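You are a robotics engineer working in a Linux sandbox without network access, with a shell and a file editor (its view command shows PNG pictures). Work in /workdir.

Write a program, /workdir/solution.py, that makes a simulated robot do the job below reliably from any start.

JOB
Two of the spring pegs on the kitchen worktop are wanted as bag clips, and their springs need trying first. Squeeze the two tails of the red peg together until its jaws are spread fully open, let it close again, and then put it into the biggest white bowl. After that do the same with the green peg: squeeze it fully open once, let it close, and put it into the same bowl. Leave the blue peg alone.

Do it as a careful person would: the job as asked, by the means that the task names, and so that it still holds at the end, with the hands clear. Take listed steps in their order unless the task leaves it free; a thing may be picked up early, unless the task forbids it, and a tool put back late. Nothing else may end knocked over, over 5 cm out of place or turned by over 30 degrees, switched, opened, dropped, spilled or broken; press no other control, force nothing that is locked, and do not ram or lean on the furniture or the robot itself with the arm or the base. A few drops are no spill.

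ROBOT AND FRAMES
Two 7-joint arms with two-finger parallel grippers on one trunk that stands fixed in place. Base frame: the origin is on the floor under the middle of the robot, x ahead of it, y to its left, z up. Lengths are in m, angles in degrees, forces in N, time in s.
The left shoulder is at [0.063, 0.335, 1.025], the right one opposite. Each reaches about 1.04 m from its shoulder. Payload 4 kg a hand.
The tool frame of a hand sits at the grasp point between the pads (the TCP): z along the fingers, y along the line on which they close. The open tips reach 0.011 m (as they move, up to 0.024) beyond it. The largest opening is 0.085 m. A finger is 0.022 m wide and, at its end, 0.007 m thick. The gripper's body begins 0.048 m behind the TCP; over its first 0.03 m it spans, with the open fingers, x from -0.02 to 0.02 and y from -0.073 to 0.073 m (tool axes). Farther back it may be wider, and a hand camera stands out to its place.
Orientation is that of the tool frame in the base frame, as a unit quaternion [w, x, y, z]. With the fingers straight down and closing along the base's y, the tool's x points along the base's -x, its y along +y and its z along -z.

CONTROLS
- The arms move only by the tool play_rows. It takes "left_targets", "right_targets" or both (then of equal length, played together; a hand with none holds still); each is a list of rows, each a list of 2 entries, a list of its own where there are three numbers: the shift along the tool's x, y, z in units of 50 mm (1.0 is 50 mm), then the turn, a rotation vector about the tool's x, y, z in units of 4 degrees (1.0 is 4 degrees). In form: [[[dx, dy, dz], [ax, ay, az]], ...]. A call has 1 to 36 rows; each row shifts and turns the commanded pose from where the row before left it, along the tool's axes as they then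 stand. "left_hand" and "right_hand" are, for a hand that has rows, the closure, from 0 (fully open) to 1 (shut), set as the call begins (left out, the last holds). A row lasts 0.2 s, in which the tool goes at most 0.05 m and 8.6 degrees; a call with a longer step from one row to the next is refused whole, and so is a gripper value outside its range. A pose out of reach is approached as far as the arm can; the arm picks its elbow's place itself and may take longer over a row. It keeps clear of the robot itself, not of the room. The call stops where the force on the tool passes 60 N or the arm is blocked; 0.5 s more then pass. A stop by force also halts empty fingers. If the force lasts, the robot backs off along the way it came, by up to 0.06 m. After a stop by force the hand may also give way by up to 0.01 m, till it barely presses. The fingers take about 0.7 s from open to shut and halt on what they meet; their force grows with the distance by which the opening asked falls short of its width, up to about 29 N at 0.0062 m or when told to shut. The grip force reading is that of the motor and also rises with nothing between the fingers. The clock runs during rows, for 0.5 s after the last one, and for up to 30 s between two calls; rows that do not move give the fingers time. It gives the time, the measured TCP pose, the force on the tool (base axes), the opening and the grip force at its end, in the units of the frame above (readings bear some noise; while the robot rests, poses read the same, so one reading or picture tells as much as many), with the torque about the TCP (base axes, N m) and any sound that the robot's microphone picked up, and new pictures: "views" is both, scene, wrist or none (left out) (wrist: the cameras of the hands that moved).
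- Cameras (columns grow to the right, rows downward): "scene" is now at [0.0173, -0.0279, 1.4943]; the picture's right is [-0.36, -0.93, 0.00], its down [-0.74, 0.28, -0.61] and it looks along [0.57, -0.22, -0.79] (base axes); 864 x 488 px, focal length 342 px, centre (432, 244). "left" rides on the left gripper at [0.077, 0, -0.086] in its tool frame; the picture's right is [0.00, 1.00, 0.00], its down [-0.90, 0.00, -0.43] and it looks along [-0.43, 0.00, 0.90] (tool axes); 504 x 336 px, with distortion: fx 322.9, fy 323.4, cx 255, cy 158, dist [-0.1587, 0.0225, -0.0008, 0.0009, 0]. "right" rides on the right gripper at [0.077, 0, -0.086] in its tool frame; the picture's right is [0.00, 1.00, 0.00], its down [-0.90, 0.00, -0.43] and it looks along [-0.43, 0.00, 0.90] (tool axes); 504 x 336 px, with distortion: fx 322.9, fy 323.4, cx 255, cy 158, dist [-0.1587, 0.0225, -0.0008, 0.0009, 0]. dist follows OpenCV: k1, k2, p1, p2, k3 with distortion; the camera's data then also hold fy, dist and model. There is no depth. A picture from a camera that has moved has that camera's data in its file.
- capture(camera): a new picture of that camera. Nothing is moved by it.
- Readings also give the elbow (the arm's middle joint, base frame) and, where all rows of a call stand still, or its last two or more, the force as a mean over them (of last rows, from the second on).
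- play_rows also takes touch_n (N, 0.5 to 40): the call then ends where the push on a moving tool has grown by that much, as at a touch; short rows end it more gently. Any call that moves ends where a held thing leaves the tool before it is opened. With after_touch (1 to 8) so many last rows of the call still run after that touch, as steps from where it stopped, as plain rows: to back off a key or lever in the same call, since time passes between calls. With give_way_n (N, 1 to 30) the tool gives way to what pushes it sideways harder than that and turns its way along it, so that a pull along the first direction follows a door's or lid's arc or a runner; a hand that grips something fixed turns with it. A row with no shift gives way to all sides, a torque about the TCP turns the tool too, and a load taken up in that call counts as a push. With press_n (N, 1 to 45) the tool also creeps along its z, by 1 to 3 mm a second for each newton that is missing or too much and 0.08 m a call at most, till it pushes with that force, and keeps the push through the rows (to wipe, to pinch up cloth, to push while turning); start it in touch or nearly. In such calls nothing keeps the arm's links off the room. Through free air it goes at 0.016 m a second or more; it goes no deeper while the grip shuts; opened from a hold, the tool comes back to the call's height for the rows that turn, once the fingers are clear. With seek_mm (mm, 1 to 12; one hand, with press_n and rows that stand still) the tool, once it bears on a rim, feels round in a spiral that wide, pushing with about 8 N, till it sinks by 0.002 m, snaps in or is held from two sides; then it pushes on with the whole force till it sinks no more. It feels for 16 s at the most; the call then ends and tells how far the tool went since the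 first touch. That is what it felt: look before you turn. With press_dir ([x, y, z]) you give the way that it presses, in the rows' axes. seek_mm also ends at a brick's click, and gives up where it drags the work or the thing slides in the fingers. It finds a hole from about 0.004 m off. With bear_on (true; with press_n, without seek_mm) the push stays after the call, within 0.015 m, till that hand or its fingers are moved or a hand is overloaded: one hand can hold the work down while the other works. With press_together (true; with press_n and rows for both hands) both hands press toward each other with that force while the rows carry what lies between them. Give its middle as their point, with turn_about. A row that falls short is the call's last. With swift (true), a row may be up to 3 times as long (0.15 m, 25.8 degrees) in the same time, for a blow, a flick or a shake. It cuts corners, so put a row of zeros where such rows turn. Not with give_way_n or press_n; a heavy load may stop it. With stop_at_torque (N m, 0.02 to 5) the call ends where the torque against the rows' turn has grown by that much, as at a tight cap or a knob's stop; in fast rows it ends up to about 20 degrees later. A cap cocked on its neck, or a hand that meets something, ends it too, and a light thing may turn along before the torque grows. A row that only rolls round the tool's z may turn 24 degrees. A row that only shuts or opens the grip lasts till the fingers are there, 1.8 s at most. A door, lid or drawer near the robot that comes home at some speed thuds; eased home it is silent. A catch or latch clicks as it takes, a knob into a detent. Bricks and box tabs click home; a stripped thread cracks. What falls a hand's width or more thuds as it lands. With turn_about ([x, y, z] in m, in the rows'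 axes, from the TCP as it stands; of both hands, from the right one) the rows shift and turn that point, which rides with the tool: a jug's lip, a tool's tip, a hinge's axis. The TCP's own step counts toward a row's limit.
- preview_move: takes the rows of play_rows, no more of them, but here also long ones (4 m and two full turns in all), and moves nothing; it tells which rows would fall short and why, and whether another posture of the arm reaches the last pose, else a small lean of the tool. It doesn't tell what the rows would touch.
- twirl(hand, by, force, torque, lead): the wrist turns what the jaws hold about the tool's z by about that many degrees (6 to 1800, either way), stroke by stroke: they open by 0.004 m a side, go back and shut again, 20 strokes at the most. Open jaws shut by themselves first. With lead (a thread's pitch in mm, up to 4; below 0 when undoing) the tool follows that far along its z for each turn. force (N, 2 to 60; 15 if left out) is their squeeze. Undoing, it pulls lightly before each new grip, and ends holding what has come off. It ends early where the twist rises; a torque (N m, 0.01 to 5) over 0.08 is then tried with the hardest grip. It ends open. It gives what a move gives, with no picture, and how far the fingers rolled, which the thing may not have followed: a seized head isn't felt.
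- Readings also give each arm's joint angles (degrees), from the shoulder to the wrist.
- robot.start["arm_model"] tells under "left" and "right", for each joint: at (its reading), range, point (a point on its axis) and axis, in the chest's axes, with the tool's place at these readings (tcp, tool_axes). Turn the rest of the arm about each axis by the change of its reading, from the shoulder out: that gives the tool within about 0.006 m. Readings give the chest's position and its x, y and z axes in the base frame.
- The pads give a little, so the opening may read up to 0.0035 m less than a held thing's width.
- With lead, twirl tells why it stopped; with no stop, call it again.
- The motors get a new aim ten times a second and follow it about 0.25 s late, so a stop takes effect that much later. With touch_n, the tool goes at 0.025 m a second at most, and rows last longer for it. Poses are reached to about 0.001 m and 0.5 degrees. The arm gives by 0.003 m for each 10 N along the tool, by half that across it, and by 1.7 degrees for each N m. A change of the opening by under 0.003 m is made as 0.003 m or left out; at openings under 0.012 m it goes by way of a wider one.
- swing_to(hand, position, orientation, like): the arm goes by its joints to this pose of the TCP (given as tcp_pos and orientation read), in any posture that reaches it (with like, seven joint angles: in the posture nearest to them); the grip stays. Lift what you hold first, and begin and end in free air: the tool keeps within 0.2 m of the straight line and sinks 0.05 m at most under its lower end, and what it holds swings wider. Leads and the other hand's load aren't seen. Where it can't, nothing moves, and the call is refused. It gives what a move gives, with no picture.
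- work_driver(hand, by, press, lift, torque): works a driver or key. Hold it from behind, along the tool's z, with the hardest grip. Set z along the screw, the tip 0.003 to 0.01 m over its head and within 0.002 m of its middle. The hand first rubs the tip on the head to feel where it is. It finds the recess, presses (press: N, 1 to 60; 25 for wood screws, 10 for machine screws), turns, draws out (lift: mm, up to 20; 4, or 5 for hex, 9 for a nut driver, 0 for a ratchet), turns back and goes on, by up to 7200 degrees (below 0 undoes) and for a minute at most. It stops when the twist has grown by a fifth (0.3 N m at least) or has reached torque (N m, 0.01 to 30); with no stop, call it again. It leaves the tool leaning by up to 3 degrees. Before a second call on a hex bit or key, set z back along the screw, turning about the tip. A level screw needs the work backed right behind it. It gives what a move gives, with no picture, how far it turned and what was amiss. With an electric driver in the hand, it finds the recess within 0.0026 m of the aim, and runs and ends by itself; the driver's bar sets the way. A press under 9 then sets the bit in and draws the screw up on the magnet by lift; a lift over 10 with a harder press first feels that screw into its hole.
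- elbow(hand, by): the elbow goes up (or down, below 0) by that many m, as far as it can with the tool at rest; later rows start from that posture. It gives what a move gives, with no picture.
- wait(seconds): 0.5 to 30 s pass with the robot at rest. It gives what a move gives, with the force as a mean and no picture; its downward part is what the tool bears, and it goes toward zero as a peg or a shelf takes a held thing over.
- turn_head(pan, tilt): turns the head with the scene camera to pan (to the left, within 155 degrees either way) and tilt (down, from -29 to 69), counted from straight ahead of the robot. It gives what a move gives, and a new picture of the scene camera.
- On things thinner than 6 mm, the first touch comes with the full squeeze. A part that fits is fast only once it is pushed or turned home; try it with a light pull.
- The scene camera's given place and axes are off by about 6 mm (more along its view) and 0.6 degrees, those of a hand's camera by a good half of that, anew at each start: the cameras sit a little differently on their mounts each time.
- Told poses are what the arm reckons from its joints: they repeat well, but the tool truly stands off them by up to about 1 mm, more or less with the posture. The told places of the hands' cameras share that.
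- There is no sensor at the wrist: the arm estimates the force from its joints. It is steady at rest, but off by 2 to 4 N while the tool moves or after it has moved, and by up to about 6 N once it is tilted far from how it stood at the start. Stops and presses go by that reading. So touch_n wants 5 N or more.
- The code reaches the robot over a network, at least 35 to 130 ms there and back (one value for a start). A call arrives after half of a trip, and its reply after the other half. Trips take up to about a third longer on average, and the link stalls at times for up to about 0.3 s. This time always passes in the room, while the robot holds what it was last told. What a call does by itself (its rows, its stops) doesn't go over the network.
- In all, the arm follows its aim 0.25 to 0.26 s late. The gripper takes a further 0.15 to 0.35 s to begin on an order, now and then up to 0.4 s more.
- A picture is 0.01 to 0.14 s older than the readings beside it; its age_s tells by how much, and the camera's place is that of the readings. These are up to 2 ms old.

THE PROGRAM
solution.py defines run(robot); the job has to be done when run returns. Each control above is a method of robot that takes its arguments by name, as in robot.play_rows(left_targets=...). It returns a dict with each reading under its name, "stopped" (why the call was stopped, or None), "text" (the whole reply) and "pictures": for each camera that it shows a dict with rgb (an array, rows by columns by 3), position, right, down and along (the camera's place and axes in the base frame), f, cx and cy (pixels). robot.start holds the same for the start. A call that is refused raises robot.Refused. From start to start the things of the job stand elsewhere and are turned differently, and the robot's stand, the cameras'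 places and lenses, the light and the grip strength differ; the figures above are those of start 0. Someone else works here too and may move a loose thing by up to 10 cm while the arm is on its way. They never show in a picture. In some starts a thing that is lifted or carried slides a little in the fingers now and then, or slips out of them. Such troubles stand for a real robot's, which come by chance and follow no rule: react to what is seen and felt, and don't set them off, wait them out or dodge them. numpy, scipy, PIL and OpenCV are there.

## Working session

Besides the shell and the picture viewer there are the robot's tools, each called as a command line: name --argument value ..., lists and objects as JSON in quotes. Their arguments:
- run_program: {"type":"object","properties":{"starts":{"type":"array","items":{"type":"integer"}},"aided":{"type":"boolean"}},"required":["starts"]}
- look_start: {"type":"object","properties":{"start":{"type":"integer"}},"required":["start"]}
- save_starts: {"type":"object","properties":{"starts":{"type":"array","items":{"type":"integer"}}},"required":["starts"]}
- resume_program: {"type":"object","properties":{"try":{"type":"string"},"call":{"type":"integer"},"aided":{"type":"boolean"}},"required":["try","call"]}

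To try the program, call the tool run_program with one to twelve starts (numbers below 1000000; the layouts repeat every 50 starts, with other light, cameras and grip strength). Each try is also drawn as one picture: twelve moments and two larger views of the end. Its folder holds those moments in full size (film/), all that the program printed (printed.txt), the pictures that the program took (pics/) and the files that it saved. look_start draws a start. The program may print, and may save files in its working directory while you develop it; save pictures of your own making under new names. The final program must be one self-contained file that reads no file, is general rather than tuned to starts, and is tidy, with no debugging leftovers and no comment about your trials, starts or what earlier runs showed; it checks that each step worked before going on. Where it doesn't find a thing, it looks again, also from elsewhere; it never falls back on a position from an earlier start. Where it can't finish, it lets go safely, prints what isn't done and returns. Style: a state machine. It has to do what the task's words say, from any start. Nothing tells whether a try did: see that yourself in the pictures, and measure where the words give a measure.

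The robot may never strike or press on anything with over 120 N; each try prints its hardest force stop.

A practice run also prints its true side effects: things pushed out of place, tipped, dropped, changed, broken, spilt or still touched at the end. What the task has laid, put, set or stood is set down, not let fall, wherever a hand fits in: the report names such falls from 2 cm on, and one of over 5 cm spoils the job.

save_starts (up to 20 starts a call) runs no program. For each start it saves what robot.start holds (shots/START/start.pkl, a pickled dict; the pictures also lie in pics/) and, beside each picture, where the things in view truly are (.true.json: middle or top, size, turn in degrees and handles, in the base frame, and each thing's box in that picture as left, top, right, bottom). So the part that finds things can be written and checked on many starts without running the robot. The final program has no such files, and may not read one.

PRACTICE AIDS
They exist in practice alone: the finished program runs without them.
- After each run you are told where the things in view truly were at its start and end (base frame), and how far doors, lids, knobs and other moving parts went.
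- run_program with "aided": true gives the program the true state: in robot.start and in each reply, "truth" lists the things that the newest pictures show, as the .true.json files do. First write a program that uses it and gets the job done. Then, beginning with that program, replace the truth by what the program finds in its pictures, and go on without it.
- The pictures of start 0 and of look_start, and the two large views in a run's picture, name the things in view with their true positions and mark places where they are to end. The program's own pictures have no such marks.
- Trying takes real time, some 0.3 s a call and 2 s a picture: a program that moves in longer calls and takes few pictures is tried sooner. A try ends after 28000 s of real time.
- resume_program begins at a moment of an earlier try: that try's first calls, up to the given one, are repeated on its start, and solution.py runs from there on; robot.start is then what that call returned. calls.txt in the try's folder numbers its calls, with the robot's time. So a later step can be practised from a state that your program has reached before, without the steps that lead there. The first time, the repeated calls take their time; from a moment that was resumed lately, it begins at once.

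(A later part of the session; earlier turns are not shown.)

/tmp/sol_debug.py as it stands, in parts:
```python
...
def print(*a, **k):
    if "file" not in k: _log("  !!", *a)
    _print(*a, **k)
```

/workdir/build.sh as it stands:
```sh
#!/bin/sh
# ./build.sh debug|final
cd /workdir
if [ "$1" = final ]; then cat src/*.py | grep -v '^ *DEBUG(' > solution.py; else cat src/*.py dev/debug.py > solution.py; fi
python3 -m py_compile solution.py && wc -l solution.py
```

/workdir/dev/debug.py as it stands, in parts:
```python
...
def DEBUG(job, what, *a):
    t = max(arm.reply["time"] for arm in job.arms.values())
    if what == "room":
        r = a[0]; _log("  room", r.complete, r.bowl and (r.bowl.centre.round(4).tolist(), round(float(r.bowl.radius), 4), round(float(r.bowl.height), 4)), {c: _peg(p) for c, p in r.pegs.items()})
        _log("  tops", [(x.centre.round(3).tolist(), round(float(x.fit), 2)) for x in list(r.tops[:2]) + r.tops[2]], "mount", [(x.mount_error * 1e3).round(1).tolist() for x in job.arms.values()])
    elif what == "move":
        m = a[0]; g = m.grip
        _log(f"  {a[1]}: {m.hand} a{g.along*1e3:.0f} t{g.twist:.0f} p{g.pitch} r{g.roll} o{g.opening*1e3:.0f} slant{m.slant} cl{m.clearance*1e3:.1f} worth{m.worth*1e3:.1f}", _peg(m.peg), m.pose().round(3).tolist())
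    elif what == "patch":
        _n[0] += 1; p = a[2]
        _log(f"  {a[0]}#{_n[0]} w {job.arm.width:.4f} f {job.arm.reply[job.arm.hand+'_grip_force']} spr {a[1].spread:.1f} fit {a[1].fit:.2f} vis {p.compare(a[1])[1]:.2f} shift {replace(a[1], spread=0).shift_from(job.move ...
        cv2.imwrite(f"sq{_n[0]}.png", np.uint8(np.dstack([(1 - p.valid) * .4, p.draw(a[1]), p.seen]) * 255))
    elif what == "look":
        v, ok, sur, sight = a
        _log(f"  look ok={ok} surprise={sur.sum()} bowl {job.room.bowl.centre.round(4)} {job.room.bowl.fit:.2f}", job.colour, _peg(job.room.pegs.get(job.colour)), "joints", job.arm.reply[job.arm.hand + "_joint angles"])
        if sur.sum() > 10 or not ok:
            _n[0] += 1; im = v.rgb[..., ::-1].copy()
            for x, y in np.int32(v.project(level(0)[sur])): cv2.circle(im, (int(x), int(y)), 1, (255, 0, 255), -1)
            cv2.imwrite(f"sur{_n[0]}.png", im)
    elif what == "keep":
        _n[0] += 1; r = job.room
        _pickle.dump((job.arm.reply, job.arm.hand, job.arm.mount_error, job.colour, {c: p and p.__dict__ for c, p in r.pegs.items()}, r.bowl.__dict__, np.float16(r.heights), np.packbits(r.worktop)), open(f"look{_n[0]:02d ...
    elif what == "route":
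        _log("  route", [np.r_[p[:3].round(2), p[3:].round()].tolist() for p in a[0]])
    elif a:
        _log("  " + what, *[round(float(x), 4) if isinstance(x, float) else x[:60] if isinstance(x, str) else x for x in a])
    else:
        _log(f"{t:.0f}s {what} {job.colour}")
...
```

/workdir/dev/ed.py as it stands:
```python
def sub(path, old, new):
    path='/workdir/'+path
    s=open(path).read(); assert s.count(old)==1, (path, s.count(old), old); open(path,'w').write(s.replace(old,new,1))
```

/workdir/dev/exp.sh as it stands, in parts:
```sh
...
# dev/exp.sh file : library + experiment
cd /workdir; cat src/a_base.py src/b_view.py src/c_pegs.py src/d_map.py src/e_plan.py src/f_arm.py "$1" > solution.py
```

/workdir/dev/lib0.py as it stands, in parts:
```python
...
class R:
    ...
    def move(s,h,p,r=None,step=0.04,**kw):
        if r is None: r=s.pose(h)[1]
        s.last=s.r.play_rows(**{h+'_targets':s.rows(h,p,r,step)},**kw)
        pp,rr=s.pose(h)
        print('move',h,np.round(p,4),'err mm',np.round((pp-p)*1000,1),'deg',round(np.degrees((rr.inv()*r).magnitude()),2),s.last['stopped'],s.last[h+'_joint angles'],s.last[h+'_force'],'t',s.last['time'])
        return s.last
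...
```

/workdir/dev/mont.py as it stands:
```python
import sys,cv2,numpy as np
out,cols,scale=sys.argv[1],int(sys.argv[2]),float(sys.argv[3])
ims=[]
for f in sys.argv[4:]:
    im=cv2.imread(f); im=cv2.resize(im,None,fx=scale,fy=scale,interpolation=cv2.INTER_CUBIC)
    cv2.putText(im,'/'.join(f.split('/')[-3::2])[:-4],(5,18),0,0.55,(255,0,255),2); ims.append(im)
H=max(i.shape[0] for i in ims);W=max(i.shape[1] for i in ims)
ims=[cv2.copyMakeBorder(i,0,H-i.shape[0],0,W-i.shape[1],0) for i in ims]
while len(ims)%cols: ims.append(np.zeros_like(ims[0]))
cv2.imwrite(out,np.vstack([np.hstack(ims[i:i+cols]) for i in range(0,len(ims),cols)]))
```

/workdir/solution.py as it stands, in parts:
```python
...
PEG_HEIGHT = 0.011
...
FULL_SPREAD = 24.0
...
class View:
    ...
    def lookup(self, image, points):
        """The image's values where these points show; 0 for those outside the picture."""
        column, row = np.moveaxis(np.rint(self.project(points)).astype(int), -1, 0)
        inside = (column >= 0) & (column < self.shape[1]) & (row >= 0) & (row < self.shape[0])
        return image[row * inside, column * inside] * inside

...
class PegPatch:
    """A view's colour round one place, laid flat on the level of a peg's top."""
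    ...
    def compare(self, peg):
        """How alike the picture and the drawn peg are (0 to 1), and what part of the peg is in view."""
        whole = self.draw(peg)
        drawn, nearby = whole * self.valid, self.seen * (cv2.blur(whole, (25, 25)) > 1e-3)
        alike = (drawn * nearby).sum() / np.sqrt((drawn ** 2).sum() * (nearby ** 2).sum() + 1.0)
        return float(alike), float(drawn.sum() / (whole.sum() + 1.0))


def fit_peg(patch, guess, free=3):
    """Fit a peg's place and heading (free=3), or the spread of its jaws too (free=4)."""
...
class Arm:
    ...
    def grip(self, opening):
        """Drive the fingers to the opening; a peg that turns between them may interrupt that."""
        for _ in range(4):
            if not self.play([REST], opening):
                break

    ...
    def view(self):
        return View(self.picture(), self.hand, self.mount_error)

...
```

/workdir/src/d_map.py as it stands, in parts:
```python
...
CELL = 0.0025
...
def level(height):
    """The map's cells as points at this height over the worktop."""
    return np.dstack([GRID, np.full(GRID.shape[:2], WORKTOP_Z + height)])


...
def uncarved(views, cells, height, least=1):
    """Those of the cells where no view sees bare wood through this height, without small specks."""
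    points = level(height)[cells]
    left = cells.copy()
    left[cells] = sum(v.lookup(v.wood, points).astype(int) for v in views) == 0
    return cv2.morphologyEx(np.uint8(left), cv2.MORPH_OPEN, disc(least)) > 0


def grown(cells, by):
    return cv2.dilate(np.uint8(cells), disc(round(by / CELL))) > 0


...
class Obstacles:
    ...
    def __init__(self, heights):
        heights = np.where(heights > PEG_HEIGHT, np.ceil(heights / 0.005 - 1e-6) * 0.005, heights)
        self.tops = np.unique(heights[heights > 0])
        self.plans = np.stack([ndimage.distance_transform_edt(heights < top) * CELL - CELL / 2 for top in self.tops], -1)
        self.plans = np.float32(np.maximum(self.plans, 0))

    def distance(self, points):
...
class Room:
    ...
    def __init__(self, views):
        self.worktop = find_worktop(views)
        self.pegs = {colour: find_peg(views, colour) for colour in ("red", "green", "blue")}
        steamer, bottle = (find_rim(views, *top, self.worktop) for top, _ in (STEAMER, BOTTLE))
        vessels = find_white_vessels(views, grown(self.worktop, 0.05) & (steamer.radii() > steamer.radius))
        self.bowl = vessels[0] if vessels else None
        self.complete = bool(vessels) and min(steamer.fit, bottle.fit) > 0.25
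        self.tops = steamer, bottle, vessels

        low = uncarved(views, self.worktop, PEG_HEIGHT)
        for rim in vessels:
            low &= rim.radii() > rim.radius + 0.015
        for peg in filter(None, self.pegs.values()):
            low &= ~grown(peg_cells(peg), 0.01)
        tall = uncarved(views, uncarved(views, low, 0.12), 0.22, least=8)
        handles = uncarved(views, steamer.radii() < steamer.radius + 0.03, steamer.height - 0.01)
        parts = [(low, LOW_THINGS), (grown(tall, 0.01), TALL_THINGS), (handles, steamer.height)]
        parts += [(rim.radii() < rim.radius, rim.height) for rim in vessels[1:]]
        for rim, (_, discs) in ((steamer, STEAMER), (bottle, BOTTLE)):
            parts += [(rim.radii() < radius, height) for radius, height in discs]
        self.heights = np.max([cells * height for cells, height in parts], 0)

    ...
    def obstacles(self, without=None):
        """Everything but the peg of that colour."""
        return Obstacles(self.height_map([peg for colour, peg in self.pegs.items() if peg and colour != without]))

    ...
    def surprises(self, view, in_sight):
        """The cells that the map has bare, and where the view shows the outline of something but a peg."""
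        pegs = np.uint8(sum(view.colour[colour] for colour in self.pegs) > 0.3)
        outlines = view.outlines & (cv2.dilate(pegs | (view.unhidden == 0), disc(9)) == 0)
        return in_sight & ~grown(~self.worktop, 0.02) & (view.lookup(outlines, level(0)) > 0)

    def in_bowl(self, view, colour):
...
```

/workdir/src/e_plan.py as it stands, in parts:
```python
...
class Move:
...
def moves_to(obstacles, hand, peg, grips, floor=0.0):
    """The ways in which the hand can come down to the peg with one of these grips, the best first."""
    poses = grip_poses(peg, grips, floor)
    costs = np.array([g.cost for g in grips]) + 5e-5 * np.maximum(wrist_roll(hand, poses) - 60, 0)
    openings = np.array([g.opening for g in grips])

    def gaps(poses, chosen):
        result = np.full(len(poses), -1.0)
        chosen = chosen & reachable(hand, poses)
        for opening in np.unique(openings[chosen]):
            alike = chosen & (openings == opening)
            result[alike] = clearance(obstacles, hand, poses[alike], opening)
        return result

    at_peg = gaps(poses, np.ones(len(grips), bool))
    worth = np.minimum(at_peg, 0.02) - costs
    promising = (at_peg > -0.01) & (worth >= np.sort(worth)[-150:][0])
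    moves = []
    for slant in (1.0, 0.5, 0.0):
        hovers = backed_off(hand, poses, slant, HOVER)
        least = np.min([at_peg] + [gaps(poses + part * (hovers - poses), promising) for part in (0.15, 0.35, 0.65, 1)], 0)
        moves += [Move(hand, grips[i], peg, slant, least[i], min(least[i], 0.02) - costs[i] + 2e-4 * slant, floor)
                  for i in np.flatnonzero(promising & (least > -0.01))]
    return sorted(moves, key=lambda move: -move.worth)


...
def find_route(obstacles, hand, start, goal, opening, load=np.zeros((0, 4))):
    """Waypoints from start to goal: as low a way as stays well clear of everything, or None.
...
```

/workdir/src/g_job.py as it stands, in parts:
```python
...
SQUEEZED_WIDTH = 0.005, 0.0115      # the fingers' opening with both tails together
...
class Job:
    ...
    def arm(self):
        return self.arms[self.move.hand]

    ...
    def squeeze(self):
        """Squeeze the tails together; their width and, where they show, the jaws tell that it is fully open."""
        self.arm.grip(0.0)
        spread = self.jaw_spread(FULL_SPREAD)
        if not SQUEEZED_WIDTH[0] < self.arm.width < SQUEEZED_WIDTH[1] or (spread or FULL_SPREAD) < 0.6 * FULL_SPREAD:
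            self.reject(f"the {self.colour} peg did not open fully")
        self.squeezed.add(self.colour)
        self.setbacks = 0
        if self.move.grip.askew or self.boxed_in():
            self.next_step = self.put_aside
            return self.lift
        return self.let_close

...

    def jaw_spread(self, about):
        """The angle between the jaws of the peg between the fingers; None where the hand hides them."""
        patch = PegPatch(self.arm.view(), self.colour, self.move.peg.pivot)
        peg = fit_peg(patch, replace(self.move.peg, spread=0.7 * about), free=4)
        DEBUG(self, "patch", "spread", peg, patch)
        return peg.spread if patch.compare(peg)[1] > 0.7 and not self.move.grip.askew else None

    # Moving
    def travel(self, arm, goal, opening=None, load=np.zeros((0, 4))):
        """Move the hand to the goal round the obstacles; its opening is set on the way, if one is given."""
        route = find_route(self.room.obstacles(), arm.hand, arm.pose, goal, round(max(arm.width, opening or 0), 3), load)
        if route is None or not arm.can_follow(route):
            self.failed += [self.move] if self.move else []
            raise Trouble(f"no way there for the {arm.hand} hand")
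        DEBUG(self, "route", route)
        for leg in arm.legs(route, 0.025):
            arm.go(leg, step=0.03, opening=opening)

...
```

View /tmp/m.png

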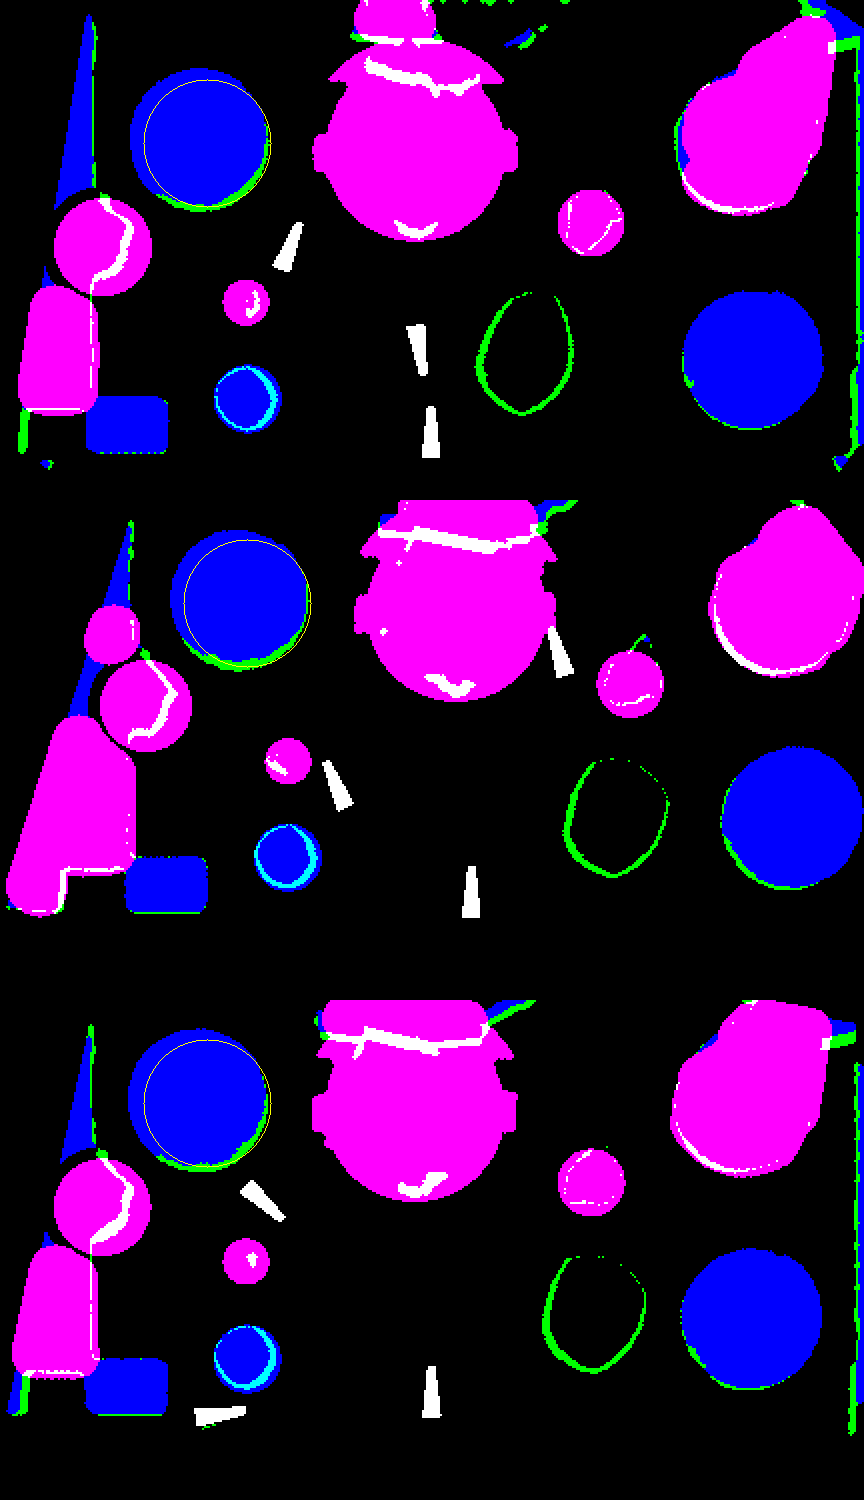

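```bash
cd /workdir && python3 - <<'E'
exec(open('/workdir/dev/ed.py').read())
sub('src/d_map.py','''        self.tops = steamer, bottle, vessels

        low = uncarved(views, self.worktop, PEG_HEIGHT)
''','''        DEBUG(self, "tops", steamer, bottle, vessels)

        low = uncarved(views, self.worktop, 0.011) | uncarved(views, self.worktop, 0.022)
''')
sub('src/d_map.py','''        return in_sight & ~grown(~self.worktop, 0.02) & (view.lookup(outlines, level(0)) > 0)
''','''        bare = ~grown(~in_sight, 0.005) & ~grown(~self.worktop, 0.02)
        return bare & (view.lookup(outlines, level(0)) > 0)
''')
sub('dev/debug.py','''    t = max(arm''','''    if what == "tops":
        job.tops = a; return
    t = max(arm''')
sub('src/g_job.py','''        spread = self.jaw_spread(FULL_SPREAD)
        if not SQUEEZED_WIDTH[0] < self.arm.width < SQUEEZED_WIDTH[1] or (spread or FULL_SPREAD) < 0.6 * FULL_SPREAD:
''','''        if not (SQUEEZED_WIDTH[0] < self.arm.width < SQUEEZED_WIDTH[1] and self.jaws_look_open()):
''')
sub('src/g_job.py','''    def jaw_spread(self, about):
        """The angle between the jaws of the peg between the fingers; None where the hand hides them."""
        patch = PegPatch(self.arm.view(), self.colour, self.move.peg.pivot)
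        peg = fit_peg(patch, replace(self.move.peg, spread=0.7 * about), free=4)
        DEBUG(self, "patch", "spread", peg, patch)
        return peg.spread if patch.compare(peg)[1] > 0.7 and not self.move.grip.askew else None
''','''    def jaws_look_open(self):
        """False if the picture shows the jaws of the peg between the fingers, and they are not spread."""
        patch = PegPatch(self.arm.view(), self.colour, self.move.peg.pivot)
        peg = fit_peg(patch, replace(self.move.peg, spread=0.7 * FULL_SPREAD), free=4)
        DEBUG(self, "patch", "spread", peg, patch)
        hidden = patch.compare(peg)[1] < 0.7 or self.move.grip.askew != 0
        return hidden or peg.spread > 0.6 * FULL_SPREAD
''')
E
./build.sh debug; awk 'length>120{print FILENAME": "FNR": "length}' src/*.py; python3 -m pyflakes solution.py 2>&1 | head
```

```text
1346 solution.py
src/d_map.py: 128: 121
src/e_plan.py: 192: 122
src/g_job.py: 316: 121
python3.13: No module named pyflakes
```

```bash
cd /workdir && python3 - <<'E'
exec(open('/workdir/dev/ed.py').read())
sub('src/d_map.py','''        self.plans = np.stack([ndimage.distance_transform_edt(heights < top) * CELL - CELL / 2 for top in self.tops], -1)
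        self.plans = np.float32(np.maximum(self.plans, 0))
''','''        cells_away = np.stack([ndimage.distance_transform_edt(heights < top) for top in self.tops], -1)
        self.plans = np.float32(np.maximum(cells_away - 0.5, 0) * CELL)
''')
sub('src/e_plan.py','''        least = np.min([at_peg] + [gaps(poses + part * (hovers - poses), promising) for part in (0.15, 0.35, 0.65, 1)], 0)
''','''        on_the_way = [gaps(poses + part * (hovers - poses), promising) for part in (0.15, 0.35, 0.65, 1)]
        least = np.min([at_peg, *on_the_way], 0)
''')
sub('src/g_job.py','''        route = find_route(self.room.obstacles(), arm.hand, arm.pose, goal, round(max(arm.width, opening or 0), 3), load)
''','''        widest = round(max(arm.width, opening or 0), 3)
        route = find_route(self.room.obstacles(), arm.hand, arm.pose, goal, widest, load)
''')
E
./build.sh debug; awk 'length>120{print FILENAME": "FNR": "length}' src/*.py; cat dev/brief.py
```

```text
1348 solution.py
import sys,re
for d in sys.argv[1:]:
    out=[]
    for l in open(d+'/log.txt'):
        l=l.rstrip()
        if m:=re.match(r'(\d+)s survey',l): out.append(f'\n[{m[1]}s SURVEY]')
        elif m:=re.match(r'  (\w+): (\w)\w+ (a\S+ t\S+ p\S+ r\S+) o\S+ slant\S+ (cl\S+) worth\S+ \((\S+),(\S+)\) yaw (\S+)( BACK)?',l):
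            k=m[1]
            out.append(('' if k in('down','aside') else '\n ')+f'{k} {m[2]} {m[3]} {m[4]}'+('' if k=='down' else f' @{float(m[5]):.2f},{float(m[6]):.2f},{float(m[7]):.0f}{m[8] or ""}'))
        elif m:=re.match(r'  look ok=(\w+) surprise=(\d+)',l):
            if m[1]!='True' or int(m[2])>10: out.append(f'LOOK({m[1]},{m[2]})')
        elif m:=re.match(r'  down (\S+) (\S+)',l): out.append(f'd{float(m[1])*1e3:.0f}'+('' if m[2]=='None' else '!')+('LEFT' if 'held thing' in l else ''))
        elif m:=re.match(r'  between#(\d+) .* fit (\S+) vis \S+ shift (\S+)',l): out.append(f'b#{m[1]}({m[2]},{m[3]})')
        elif m:=re.match(r'  spread#\d+ w (\S+) f \S+ spr (\S+) fit \S+ vis (\S+)',l): out.append(f'SQ({float(m[1])*1e3:.1f},{m[2]},v{m[3]})')
        elif m:=re.match(r'  gripped (\S+)',l): out.append(f'g{float(m[1])*1e3:.1f}')
        elif '!!' in l: out.append(re.sub(r'; the commanded.*|stopped in |Trouble: ','',l.strip()))
    print('=== '+d, ' '.join(out))
```

run_program --starts '[3,6,8,9,55,68]'

```text
start 3: the program ran to its end; ended at 163 s after 83 calls; force stops 0; side effects: none; picture: runs/024_start3/film.png
truly, at the start (base frame, m): first peg lever middle [0.717, 0.086, 0.915], turned to -0.0 degrees (shut 0.0, open 24.0); clothes peg middle [0.713, 0.096, 0.915], turned 30.0 degrees; noodle bowl middle [0.69, -0.12, 0.946], turned 171.0 degrees; fifth peg lever middle [0.544, 0.089, 0.915], turned to -0.0 degrees (shut 0.0, open 24.0); clothes peg middle [0.553, 0.086, 0.915], turned -100.0 degrees; fourth peg lever middle [0.591, 0.025, 0.915], turned to -0.0 degrees (shut 0.0, open 24.0); clothes peg middle [0.589, 0.014, 0.915], turned 180.0 degrees; dipping dish middle [0.63, 0.25, 0.927], turned 180.0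 degrees; dish sponge middle [0.595, 0.4, 0.925]
truly, at the end (base frame, m): first peg lever middle [0.687, -0.126, 0.919], turned to -0.0 degrees (shut 0.0, open 24.0); clothes peg middle [0.693, -0.117, 0.919], turned -20.0 degrees; noodle bowl middle [0.69, -0.12, 0.946], turned 171.0 degrees; fifth peg lever middle [0.692, -0.116, 0.93], turned to -0.0 degrees (shut 0.0, open 24.0); clothes peg middle [0.694, -0.127, 0.93], turned -161.0 degrees; dish sponge middle [0.595, 0.4, 0.925]; green scouring sponge middle [0.595, 0.58, 0.922]; mango cube middle [0.663, -0.399, 0.925], turned -176.0 degrees; mango cube middle [0.662, -0.364, 0.925], turned -171.0 degrees; dipping dish middle [0.63, 0.25, 0.927], turned 180.0 degrees; mango plate middle [0.68, -0.38, 0.919], turned 171.0 degrees; mango cube middle [0.699, -0.399, 0.925], turned 180.0 degrees; mango cube middle [0.7, -0.362, 0.925], turned -169.0 degrees
truly, parts that move: first peg lever turns from 0 (shut) to 24 (open) degrees: -0 at the start, -0 to 24 on the way, -0 at the end; fifth peg lever turns from 0 (shut) to 24 (open) degrees: -0 at the start, -0 to 24 on the way, -0 at the end; fourth peg lever turns from 0 (shut) to 24 (open) degrees: -0 at the start, -0 to -0 on the way, -0 at the end; steamer switch slides from 0 (shut) to 2 (open) mm: -0 at the start, -0 to -0 on the way, -0 at the end; blender speed dial turns from 0 (shut) to 120 (open) degrees: 0 at the start, 0 to 0 on the way, 0 at the end; blender drive turns from 0 (shut) to 180 (open) degrees: -0 at the start, -0 to -0 on the way, -0 at the end

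start 6: the program ran to its end; ended at 176 s after 90 calls; force stops 0; side effects: none; picture: runs/024_start6/film.png
truly, at the start (base frame, m): first peg lever middle [0.669, -0.012, 0.915], turned to -0.0 degrees (shut 0.0, open 24.0); clothes peg middle [0.664, -0.021, 0.915], turned 162.0 degrees; noodle bowl middle [0.609, -0.155, 0.946], turned 86.0 degrees; fifth peg lever middle [0.617, 0.158, 0.915], turned to -0.0 degrees (shut 0.0, open 24.0); clothes peg middle [0.613, 0.149, 0.915], turned 165.0 degrees; clothes peg middle [0.589, 0.014, 0.915], turned 180.0 degrees; fourth peg lever middle [0.591, 0.025, 0.915], turned to -0.0 degrees (shut 0.0, open 24.0); dipping dish middle [0.63, 0.25, 0.927], turned 180.0 degrees; dipping sauce bottle lid middle [0.75, 0.25, 1.073], turned -90.0 degrees
truly, at the end (base frame, m): noodle bowl middle [0.609, -0.155, 0.946], turned 86.0 degrees; fifth peg lever middle [0.604, -0.154, 0.93], turned to -0.0 degrees (shut 0.0, open 24.0); clothes peg middle [0.614, -0.158, 0.93], turned -99.0 degrees; dish sponge middle [0.595, 0.4, 0.925]; green scouring sponge middle [0.595, 0.58, 0.922]; mango cube middle [0.663, -0.399, 0.925], turned -176.0 degrees; mango cube middle [0.662, -0.364, 0.925], turned -171.0 degrees; dipping dish middle [0.63, 0.25, 0.927], turned 180.0 degrees; mango plate middle [0.68, -0.38, 0.919], turned 171.0 degrees; mango cube middle [0.699, -0.399, 0.925], turned 180.0 degrees; mango cube middle [0.7, -0.362, 0.925], turned -169.0 degrees
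truly, parts that move: first peg lever turns from 0 (shut) to 24 (open) degrees: -0 at the start, -0 to 24 on the way, -0 at the end; fifth peg lever turns from 0 (shut) to 24 (open) degrees: -0 at the start, -0 to 24 on the way, -0 at the end; fourth peg lever turns from 0 (shut) to 24 (open) degrees: -0 at the start, -0 to -0 on the way, -0 at the end; steamer switch slides from 0 (shut) to 2 (open) mm: -0 at the start, -0 to -0 on the way, -0 at the end; blender speed dial turns from 0 (shut) to 120 (open) degrees: 0 at the start, 0 to 0 on the way, 0 at the end; blender drive turns from 0 (shut) to 180 (open) degrees: -0 at the start, -0 to -0 on the way, -0 at the end

start 8: the program ran to its end; ended at 173 s after 86 calls; force stops 0; side effects: none; picture: runs/024_start8/film.png
truly, at the start (base frame, m): first peg lever middle [0.527, 0.134, 0.915], turned to -0.0 degrees (shut 0.0, open 24.0); clothes peg middle [0.516, 0.135, 0.915], turned 93.0 degrees; noodle bowl middle [0.579, -0.068, 0.946], turned -85.0 degrees; fifth peg lever middle [0.722, -0.019, 0.915], turned to -0.0 degrees (shut 0.0, open 24.0); clothes peg middle [0.727, -0.009, 0.915], turned -19.0 degrees; fourth peg lever middle [0.541, 0.075, 0.915], turned to -0.0 degrees (shut 0.0, open 24.0); clothes peg middle [0.539, 0.064, 0.915], turned 180.0 degrees; dipping dish middle [0.58, 0.3, 0.927], turned 180.0 degrees; mango cube middle [0.612, -0.313, 0.925], turned -171.0 degrees; mango cube middle [0.613, -0.348, 0.925], turned -176.0 degrees; mango plate middle [0.63, -0.33, 0.919], turned 171.0 degrees; mango cube middle [0.65, -0.312, 0.925], turned -169.0 degrees; dipping sauce bottle middle [0.7, 0.3, 0.994], turned -90.0 degrees; mango cube middle [0.649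, -0.349, 0.925], turned 180.0 degrees; dish sponge middle [0.545, 0.45, 0.925]
truly, at the end (base frame, m): first peg lever middle [0.575, -0.073, 0.919], turned to -0.0 degrees (shut 0.0, open 24.0); clothes peg middle [0.58, -0.064, 0.919], turned -19.0 degrees; noodle bowl middle [0.579, -0.068, 0.946], turned -85.0 degrees; fifth peg lever middle [0.574, -0.065, 0.93], turned to -0.0 degrees (shut 0.0, open 24.0); clothes peg middle [0.584, -0.068, 0.93], turned -99.0 degrees; dish sponge middle [0.545, 0.45, 0.925]; dipping dish middle [0.58, 0.3, 0.927], turned 180.0 degrees; green scouring sponge middle [0.545, 0.63, 0.922]; mango cube middle [0.613, -0.348, 0.925], turned -176.0 degrees; dipping sauce bottle lid middle [0.7, 0.3, 1.073], turned -90.0 degrees; mango cube middle [0.612, -0.313, 0.925], turned -171.0 degrees; mango plate middle [0.63, -0.33, 0.919], turned 171.0 degrees; mango cube middle [0.649, -0.349, 0.925], turned 180.0 degrees; mango cube middle [0.65, -0.312, 0.925], turned -169.0 degrees; dipping sauce bottle middle [0.7, 0.3, 0.994], turned -90.0 degrees
truly, parts that move: first peg lever turns from 0 (shut) to 24 (open) degrees: -0 at the start, -0 to 24 on the way, -0 at the end; fifth peg lever turns from 0 (shut) to 24 (open) degrees: -0 at the start, -0 to 24 on the way, -0 at the end; fourth peg lever turns from 0 (shut) to 24 (open) degrees: -0 at the start, -0 to -0 on the way, -0 at the end; steamer switch slides from 0 (shut) to 2 (open) mm: -0 at the start, -0 to -0 on the way, -0 at the end; blender speed dial turns from 0 (shut) to 120 (open) degrees: 0 at the start, 0 to 0 on the way, 0 at the end; blender drive turns from 0 (shut) to 180 (open) degrees: -0 at the start, -0 to -0 on the way, -0 at the end; left cupboard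 door turns from 0 (shut) to 94 (open) degrees: 0 at the start, 0 to 0 on the way, 0 at the end

start 9: the program ran to its end; ended at 213 s after 107 calls; force stops 0; side effects: none; picture: runs/024_start9/film.png
truly, at the start (base frame, m): first peg lever middle [0.497, -0.063, 0.915], turned to -0.0 degrees (shut 0.0, open 24.0); clothes peg middle [0.507, -0.066, 0.915], turned -99.0 degrees; noodle bowl middle [0.64, -0.12, 0.946], turned 171.0 degrees; fifth peg lever middle [0.644, 0.191, 0.915], turned to -0.0 degrees (shut 0.0, open 24.0); clothes peg middle [0.644, 0.18, 0.915], turned -167.0 degrees; fourth peg lever middle [0.541, 0.025, 0.915], turned to -0.0 degrees (shut 0.0, open 24.0); clothes peg middle [0.539, 0.014, 0.915], turned 180.0 degrees; dipping dish middle [0.58, 0.25, 0.927], turned 180.0 degrees; dish sponge middle [0.545, 0.4, 0.925]; dipping sauce bottle middle [0.7, 0.25, 0.994], turned -90.0 degrees; mango cube middle [0.613, -0.398, 0.925], turned -176.0 degrees; mango plate middle [0.63, -0.38, 0.919], turned 171.0 degrees
truly, at the end (base frame, m): first peg lever middle [0.638, -0.115, 0.919], turned to -0.0 degrees (shut 0.0, open 24.0); clothes peg middle [0.643, -0.124, 0.919], turned -140.0 degrees; noodle bowl middle [0.64, -0.12, 0.946], turned 171.0 degrees; fifth peg lever middle [0.635, -0.121, 0.93], turned to -0.0 degrees (shut 0.0, open 24.0); clothes peg middle [0.643, -0.115, 0.93], turned -39.0 degrees; dish sponge middle [0.545, 0.4, 0.925]; green scouring sponge middle [0.545, 0.58, 0.922]; mango cube middle [0.613, -0.398, 0.925], turned -176.0 degrees; mango cube middle [0.612, -0.363, 0.925], turned -171.0 degrees; mango plate middle [0.63, -0.38, 0.919], turned 171.0 degrees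; mango cube middle [0.649, -0.399, 0.925], turned 180.0 degrees; dipping dish middle [0.58, 0.25, 0.927], turned 180.0 degrees; mango cube middle [0.65, -0.362, 0.925], turned -169.0 degrees; dipping sauce bottle lid middle [0.7, 0.25, 1.073], turned -90.0 degrees; dipping sauce bottle middle [0.7, 0.25, 0.994], turned -90.0 degrees
truly, parts that move: first peg lever turns from 0 (shut) to 24 (open) degrees: -0 at the start, -0 to 24 on the way, -0 at the end; fifth peg lever turns from 0 (shut) to 24 (open) degrees: -0 at the start, -0 to 24 on the way, -0 at the end; fourth peg lever turns from 0 (shut) to 24 (open) degrees: -0 at the start, -0 to -0 on the way, -0 at the end; steamer switch slides from 0 (shut) to 2 (open) mm: -0 at the start, -0 to -0 on the way, -0 at the end; blender speed dial turns from 0 (shut) to 120 (open) degrees: 0 at the start, 0 to 0 on the way, 0 at the end; blender drive turns from 0 (shut) to 180 (open) degrees: -0 at the start, -0 to -0 on the way, -0 at the end

start 55: the program ran to its end; ended at 234 s after 114 calls; force stops 0; side effects: none; picture: runs/024_start55/film.png
truly, at the start (base frame, m): first peg lever middle [0.89, -0.132, 0.915], turned to -0.0 degrees (shut 0.0, open 24.0); clothes peg middle [0.892, -0.143, 0.915], turned -163.0 degrees; noodle bowl middle [0.671, -0.203, 0.946], turned 23.0 degrees; fifth peg lever middle [0.722, 0.146, 0.915], turned to -0.0 degrees (shut 0.0, open 24.0); clothes peg middle [0.724, 0.135, 0.915], turned -156.0 degrees; fourth peg lever middle [0.591, -0.025, 0.915], turned to -0.0 degrees (shut 0.0, open 24.0); clothes peg middle [0.589, -0.036, 0.915], turned -180.0 degrees; dipping dish middle [0.63, 0.2, 0.927], turned -180.0 degrees; dish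 sponge middle [0.595, 0.35, 0.925]
truly, at the end (base frame, m): noodle bowl middle [0.671, -0.203, 0.946], turned 23.0 degrees; fifth peg lever middle [0.665, -0.204, 0.93], turned to -0.0 degrees (shut 0.0, open 24.0); clothes peg middle [0.675, -0.208, 0.93], turned -101.0 degrees; dish sponge middle [0.595, 0.35, 0.925]; green scouring sponge middle [0.595, 0.53, 0.922]; mango cube middle [0.662, -0.413, 0.925], turned -171.0 degrees; mango cube middle [0.663, -0.448, 0.925], turned -176.0 degrees; mango plate middle [0.68, -0.43, 0.919], turned 171.0 degrees; mango cube middle [0.699, -0.449, 0.925], turned 180.0 degrees; mango cube middle [0.7, -0.412, 0.925], turned -169.0 degrees
truly, parts that move: first peg lever turns from 0 (shut) to 24 (open) degrees: -0 at the start, -0 to 24 on the way, -0 at the end; fifth peg lever turns from 0 (shut) to 24 (open) degrees: -0 at the start, -0 to 24 on the way, -0 at the end; fourth peg lever turns from 0 (shut) to 24 (open) degrees: -0 at the start, -0 to -0 on the way, -0 at the end; steamer switch slides from 0 (shut) to 2 (open) mm: -0 at the start, -0 to -0 on the way, -0 at the end; blender speed dial turns from 0 (shut) to 120 (open) degrees: 0 at the start, 0 to 0 on the way, 0 at the end; blender drive turns from 0 (shut) to 180 (open) degrees: -0 at the start, -0 to -0 on the way, -0 at the end

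start 68: the program ran to its end; ended at 170 s after 86 calls; force stops 0; side effects: none; picture: runs/024_start68/film.png
truly, at the start (base frame, m): first peg lever middle [0.808, -0.097, 0.915], turned to -0.0 degrees (shut 0.0, open 24.0); clothes peg middle [0.808, -0.108, 0.915], turned -170.0 degrees; noodle bowl middle [0.622, -0.157, 0.946], turned -9.0 degrees; fifth peg lever middle [0.576, 0.128, 0.915], turned to -0.0 degrees (shut 0.0, open 24.0); clothes peg middle [0.569, 0.136, 0.915], turned 51.0 degrees; clothes peg middle [0.589, 0.014, 0.915], turned 180.0 degrees; fourth peg lever middle [0.591, 0.025, 0.915], turned to -0.0 degrees (shut 0.0, open 24.0); dipping dish middle [0.63, 0.25, 0.927], turned 180.0 degrees; dipping sauce bottle lid middle [0.75, 0.25, 1.073], turned -90.0 degrees
truly, at the end (base frame, m): first peg lever middle [0.617, -0.159, 0.919], turned to -0.0 degrees (shut 0.0, open 24.0); clothes peg middle [0.627, -0.162, 0.919], turned -100.0 degrees; noodle bowl middle [0.622, -0.157, 0.946], turned -9.0 degrees; fifth peg lever middle [0.623, -0.163, 0.93], turned to -0.0 degrees (shut 0.0, open 24.0); clothes peg middle [0.628, -0.154, 0.93], turned -20.0 degrees; dish sponge middle [0.595, 0.4, 0.925]; green scouring sponge middle [0.595, 0.58, 0.922]; mango cube middle [0.663, -0.399, 0.925], turned -176.0 degrees; mango cube middle [0.662, -0.364, 0.925], turned -171.0 degrees; dipping dish middle [0.63, 0.25, 0.927], turned 180.0 degrees; mango plate middle [0.68, -0.38, 0.919], turned 171.0 degrees; mango cube middle [0.699, -0.399, 0.925], turned 180.0 degrees; mango cube middle [0.7, -0.362, 0.925], turned -169.0 degrees
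truly, parts that move: first peg lever turns from 0 (shut) to 24 (open) degrees: -0 at the start, -0 to 24 on the way, -0 at the end; fifth peg lever turns from 0 (shut) to 24 (open) degrees: -0 at the start, -0 to 24 on the way, -0 at the end; fourth peg lever turns from 0 (shut) to 24 (open) degrees: -0 at the start, -0 to -0 on the way, -0 at the end; steamer switch slides from 0 (shut) to 2 (open) mm: -0 at the start, -0 to -0 on the way, -0 at the end; blender speed dial turns from 0 (shut) to 120 (open) degrees: 0 at the start, 0 to 0 on the way, 0 at the end; blender drive turns from 0 (shut) to 180 (open) degrees: -0 at the start, -0 to -0 on the way, -0 at the end
```

```bash
cd /workdir; python3 dev/brief.py runs/024_*; cat runs/024_*/printed.txt; python3 dev/mont.py /tmp/m.png 3 0.8 $(for d in runs/024_*; do ls $d/pics/*.png | tail -1; done)
```

```text
=== runs/024_start3 
[14s SURVEY] 
 squeeze l a32 t0 p10 r0 cl31.2 @0.72,0.09,30 d1 b#2(0.90,1.2) SQ(9.5,13.1,v0.32) 
 put_in_bowl r a-11 t0 p15 r0 cl33.1 @0.72,0.09,31 d1 b#6(0.92,1.6) g14.7 down r a-11 t0 p10 r0 cl8.1 d2 
 squeeze r a32 t-180 p0 r0 cl7.3 @0.55,0.09,-100 d1 b#10(0.90,0.6) SQ(9.5,22.4,v0.88) 
 put_in_bowl r a-11 t-180 p0 r0 cl33.8 @0.55,0.09,-100 d1 b#14(0.87,1.1) g14.5 down r a-11 t-180 p0 r0 cl8.5 d9!
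=== runs/024_start55 
[14s SURVEY] 
 squeeze l a32 t150 p50 r0 cl3.4 @0.89,-0.14,-163 LOOK(True,20) d0 b#3(0.91,0.7) SQ(7.6,20.1,v0.83) aside l a32 t180 p50 r0 cl20.5 @0.67,0.04,160 d1 
 put_in_bowl r a-11 t-180 p10 r0 cl33.7 @0.67,0.04,160 d1 b#8(0.88,0.6) g14.0 down r a-11 t-180 p10 r0 cl9.0 d1 
 squeeze l a32 t-180 p15 r6 cl14.7 @0.72,0.14,-156 d0 b#12(0.84,1.2) SQ(10.4,20.0,v0.90) 
 put_aside r a-11 t-150 p40 r0 cl12.4 @0.73,0.14,-159 d1 b#16(0.86,0.5) g13.6 aside r a-11 t-180 p40 r0 cl25.5 @0.67,0.04,160 d1 
 put_in_bowl r a-11 t-180 p10 r0 cl33.7 @0.67,0.04,159 d1 b#20(0.80,0.6) g14.0 down r a-11 t-180 p10 r0 cl9.0 d8!
=== runs/024_start6 
[14s SURVEY] 
 squeeze l a32 t-180 p25 r0 cl12.3 @0.67,-0.02,162 d1 b#2(0.89,0.1) SQ(9.2,21.3,v0.90) 
 put_in_bowl r a-11 t-180 p10 r-6 cl13.0 @0.67,-0.02,161 d0 b#6(0.87,1.1) g14.1 down r a-11 t-180 p10 r0 cl9.6 d1 
 squeeze l a32 t-180 p15 r6 cl19.8 @0.62,0.15,164 d1 b#10(0.85,0.6) SQ(9.2,20.8,v0.89) 
 put_in_bowl r a-11 t-180 p10 r6 cl20.0 @0.62,0.15,164 d1 b#14(0.82,1.0) g14.1 down r a-11 t-180 p10 r0 cl9.6 d8!
=== runs/024_start68 
[14s SURVEY] 
 squeeze r a32 t-180 p15 r0 cl20.3 @0.81,-0.10,-170 d1 b#2(0.93,0.7) SQ(9.9,22.0,v0.92) 
 put_in_bowl r a-11 t-180 p35 r-6 cl10.5 @0.81,-0.10,-170 d1 b#6(0.92,1.1) g13.3 down r a-11 t-180 p25 r0 cl11.0 d2 
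 squeeze l a32 t-180 p0 r0 cl34.4 @0.57,0.13,51 d0 b#10(0.89,0.4) SQ(9.5,22.4,v0.87) 
 put_in_bowl r a-11 t0 p0 r0 cl33.8 @0.57,0.13,52 d1 b#14(0.83,1.1) g14.1 down r a-11 t0 p0 r0 cl7.2 d8!
=== runs/024_start8 
[14s SURVEY] 
 squeeze l a32 t-180 p0 r0 cl34.4 @0.52,0.13,93 d1 b#2(0.90,1.0) SQ(9.7,22.8,v0.88) 
 put_in_bowl r a-11 t0 p0 r0 cl26.6 @0.52,0.13,94 d1 b#6(0.92,0.8) g14.1 down r a-11 t0 p0 r0 cl7.2 d0 
 squeeze l a32 t0 p20 r0 cl20.8 @0.72,-0.01,-19 d1 b#10(0.88,2.7) SQ(9.7,15.3,v0.27) 
 put_in_bowl l a-11 t0 p10 r-6 cl15.2 @0.72,-0.01,-19 d1 b#14(0.83,0.4) g14.7 down l a-11 t0 p5 r0 cl8.7 d12!
=== runs/024_start9 
[14s SURVEY] 
 squeeze r a32 t-180 p25 r-6 cl10.7 @0.50,-0.06,-99 d0 b#2(0.94,0.5) SQ(8.8,20.6,v0.87) 
 put_in_bowl r a-11 t-180 p-10 r-6 cl21.2 @0.50,-0.06,-99 d0 b#6(0.91,1.0) g14.3 down r a-11 t-180 p-5 r0 cl8.8 LOOK(True,16) d1 LOOK(True,15) 
 put_aside l a4 t90 p-20 r0 cl17.7 @0.64,0.19,-168 d1 b#12(0.95,1.7) g61.9 aside l a4 t90 p-20 r0 cl26.1 @0.61,0.10,-60 d1 
 squeeze r a32 t-180 p10 r0 cl34.2 @0.61,0.10,-62 d1 b#16(0.89,1.3) SQ(10.1,22.9,v0.92) 
 put_in_bowl l a-11 t0 p10 r0 cl33.7 @0.61,0.10,-60 d1 b#20(0.85,1.5) g14.3 down l a-11 t0 p10 r0 cl7.5 d8!
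```

View /tmp/m.png

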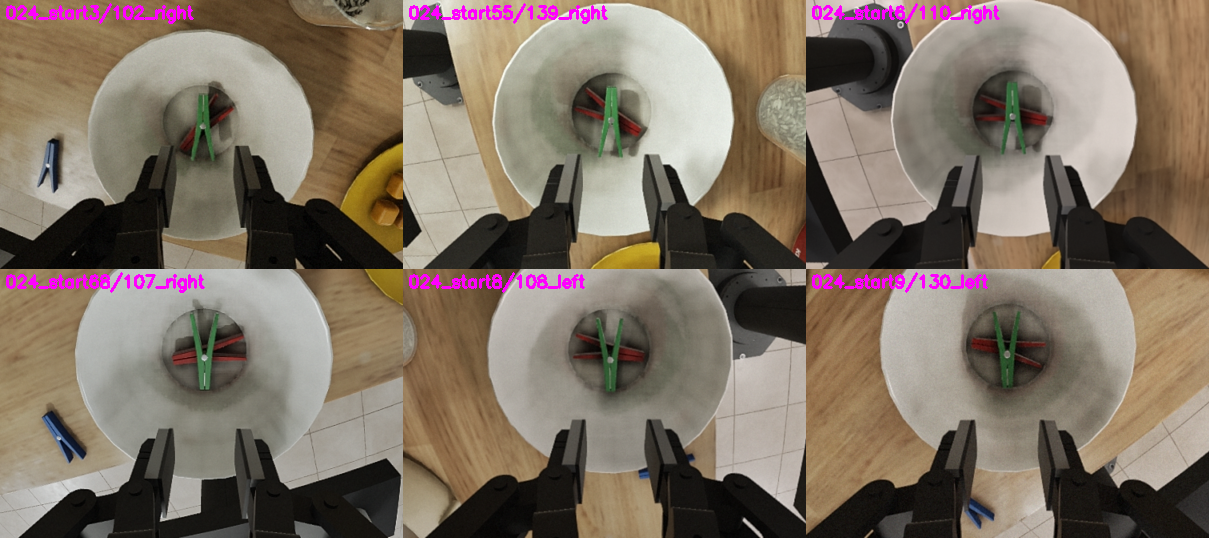

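```bash
cd /workdir && python3 - <<'E'
import glob,re,ast
import numpy as np
S=[];P=[]
for f in sorted(glob.glob('runs/0*/log.txt')):
    for l in open(f):
        if l.startswith('  tops'):
            t=ast.literal_eval(l[7:l.index(' mount')]); S.append((t[0][1],t[1][1],t[2][1] if len(t)>2 else 0,len(t)-2,f[5:16]))
        if l.startswith('  room'):
            P.append((re.findall(r"'(\w+)': (?:None|'.*?fit ([\d.]+)')",l),l[7:12],f[5:16]))
for k,n in enumerate(('steamer','bottle','bowl','nvessels')): print(n,[(s[k],s[4]) for s in sorted(S,key=lambda s:s[k])[:4]])
for c in('red','green','blue'): print(c,sorted((float(dict(p[0])[c]),p[2]) for p in P if dict(p[0]).get(c))[:4], [p[2] for p in P if not dict(p[0]).get(c)])
print(len(S),[p for p in P if not p[1].startswith('True')])
B=[];L=[]
for f in sorted(glob.glob('runs/0[12]*/log.txt')):
    for l in open(f):
        if m:=re.match(r'  between#(\d+) .* fit (\S+) vis \S+ shift (\S+)',l): B.append((float(m[2]),float(m[3]),f[5:16]))
        if m:=re.match(r'  look ok=(\w+) .* bowl \[.*?\] (\S+) \w+ .*fit (\S+) joints',l): L.append((float(m[3]),m[1],f[5:16]))
print(sorted(B)[:6], sorted(B,key=lambda b:-b[1])[:4]); print(sorted(L)[:10])
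E
```

```text
steamer [(0.45, '009_start0/'), (0.45, '022_start19'), (0.46, '009_start0/'), (0.46, '009_start0/')]
bottle [(0.55, '009_start0/'), (0.55, '009_start0/'), (0.55, '009_start0/'), (0.55, '009_start0/')]
bowl [(0.74, '017_start10'), (0.79, '022_start57'), (0.83, '009_start0/'), (0.83, '009_start0/')]
nvessels [(4, '009_start0/'), (4, '009_start0/'), (4, '009_start0/'), (4, '009_start0/')]
red [(2.55, '014_start4/'), (2.99, '014_start7/'), (3.06, '014_start5/'), (3.55, '014_start7/')] ['014_start4/', '014_start4/', '014_start4/', '014_start4/', '014_start4/', '014_start4/', '014_start4/', '014_start4/', '014_start7/', '014_start7/', '014_start7/', '014_start7/']
green [(1.2, '014_start7/'), (1.33, '014_start4/'), (1.33, '014_start7/'), (1.36, '014_start4/')] []
blue [(3.72, '022_start2/'), (4.12, '011_start0/'), (4.12, '024_start8/'), (4.14, '022_start2/')] []
102 []
[(0.0, 0.0, '022_start2/'), (0.58, 4.8, '014_start5/'), (0.68, 2.3, '014_start4/'), (0.75, 1.7, '014_start4/'), (0.76, 2.4, '018_start0/'), (0.78, 0.2, '018_start0/')] [(0.8, 77.5, '017_start10'), (0.88, 4.9, '017_start12'), (0.58, 4.8, '014_start5/'), (0.9, 2.7, '022_start17')]
[(0.83, 'True', '014_start5/'), (0.83, 'True', '014_start7/'), (0.84, 'True', '014_start7/'), (0.84, 'True', '021_start5/'), (0.85, 'True', '011_start0/'), (0.85, 'True', '014_start5/'), (0.85, 'True', '014_start7/'), (0.85, 'True', '017_start12'), (0.85, 'True', '017_start12'), (0.85, 'True', '022_start19')]
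```

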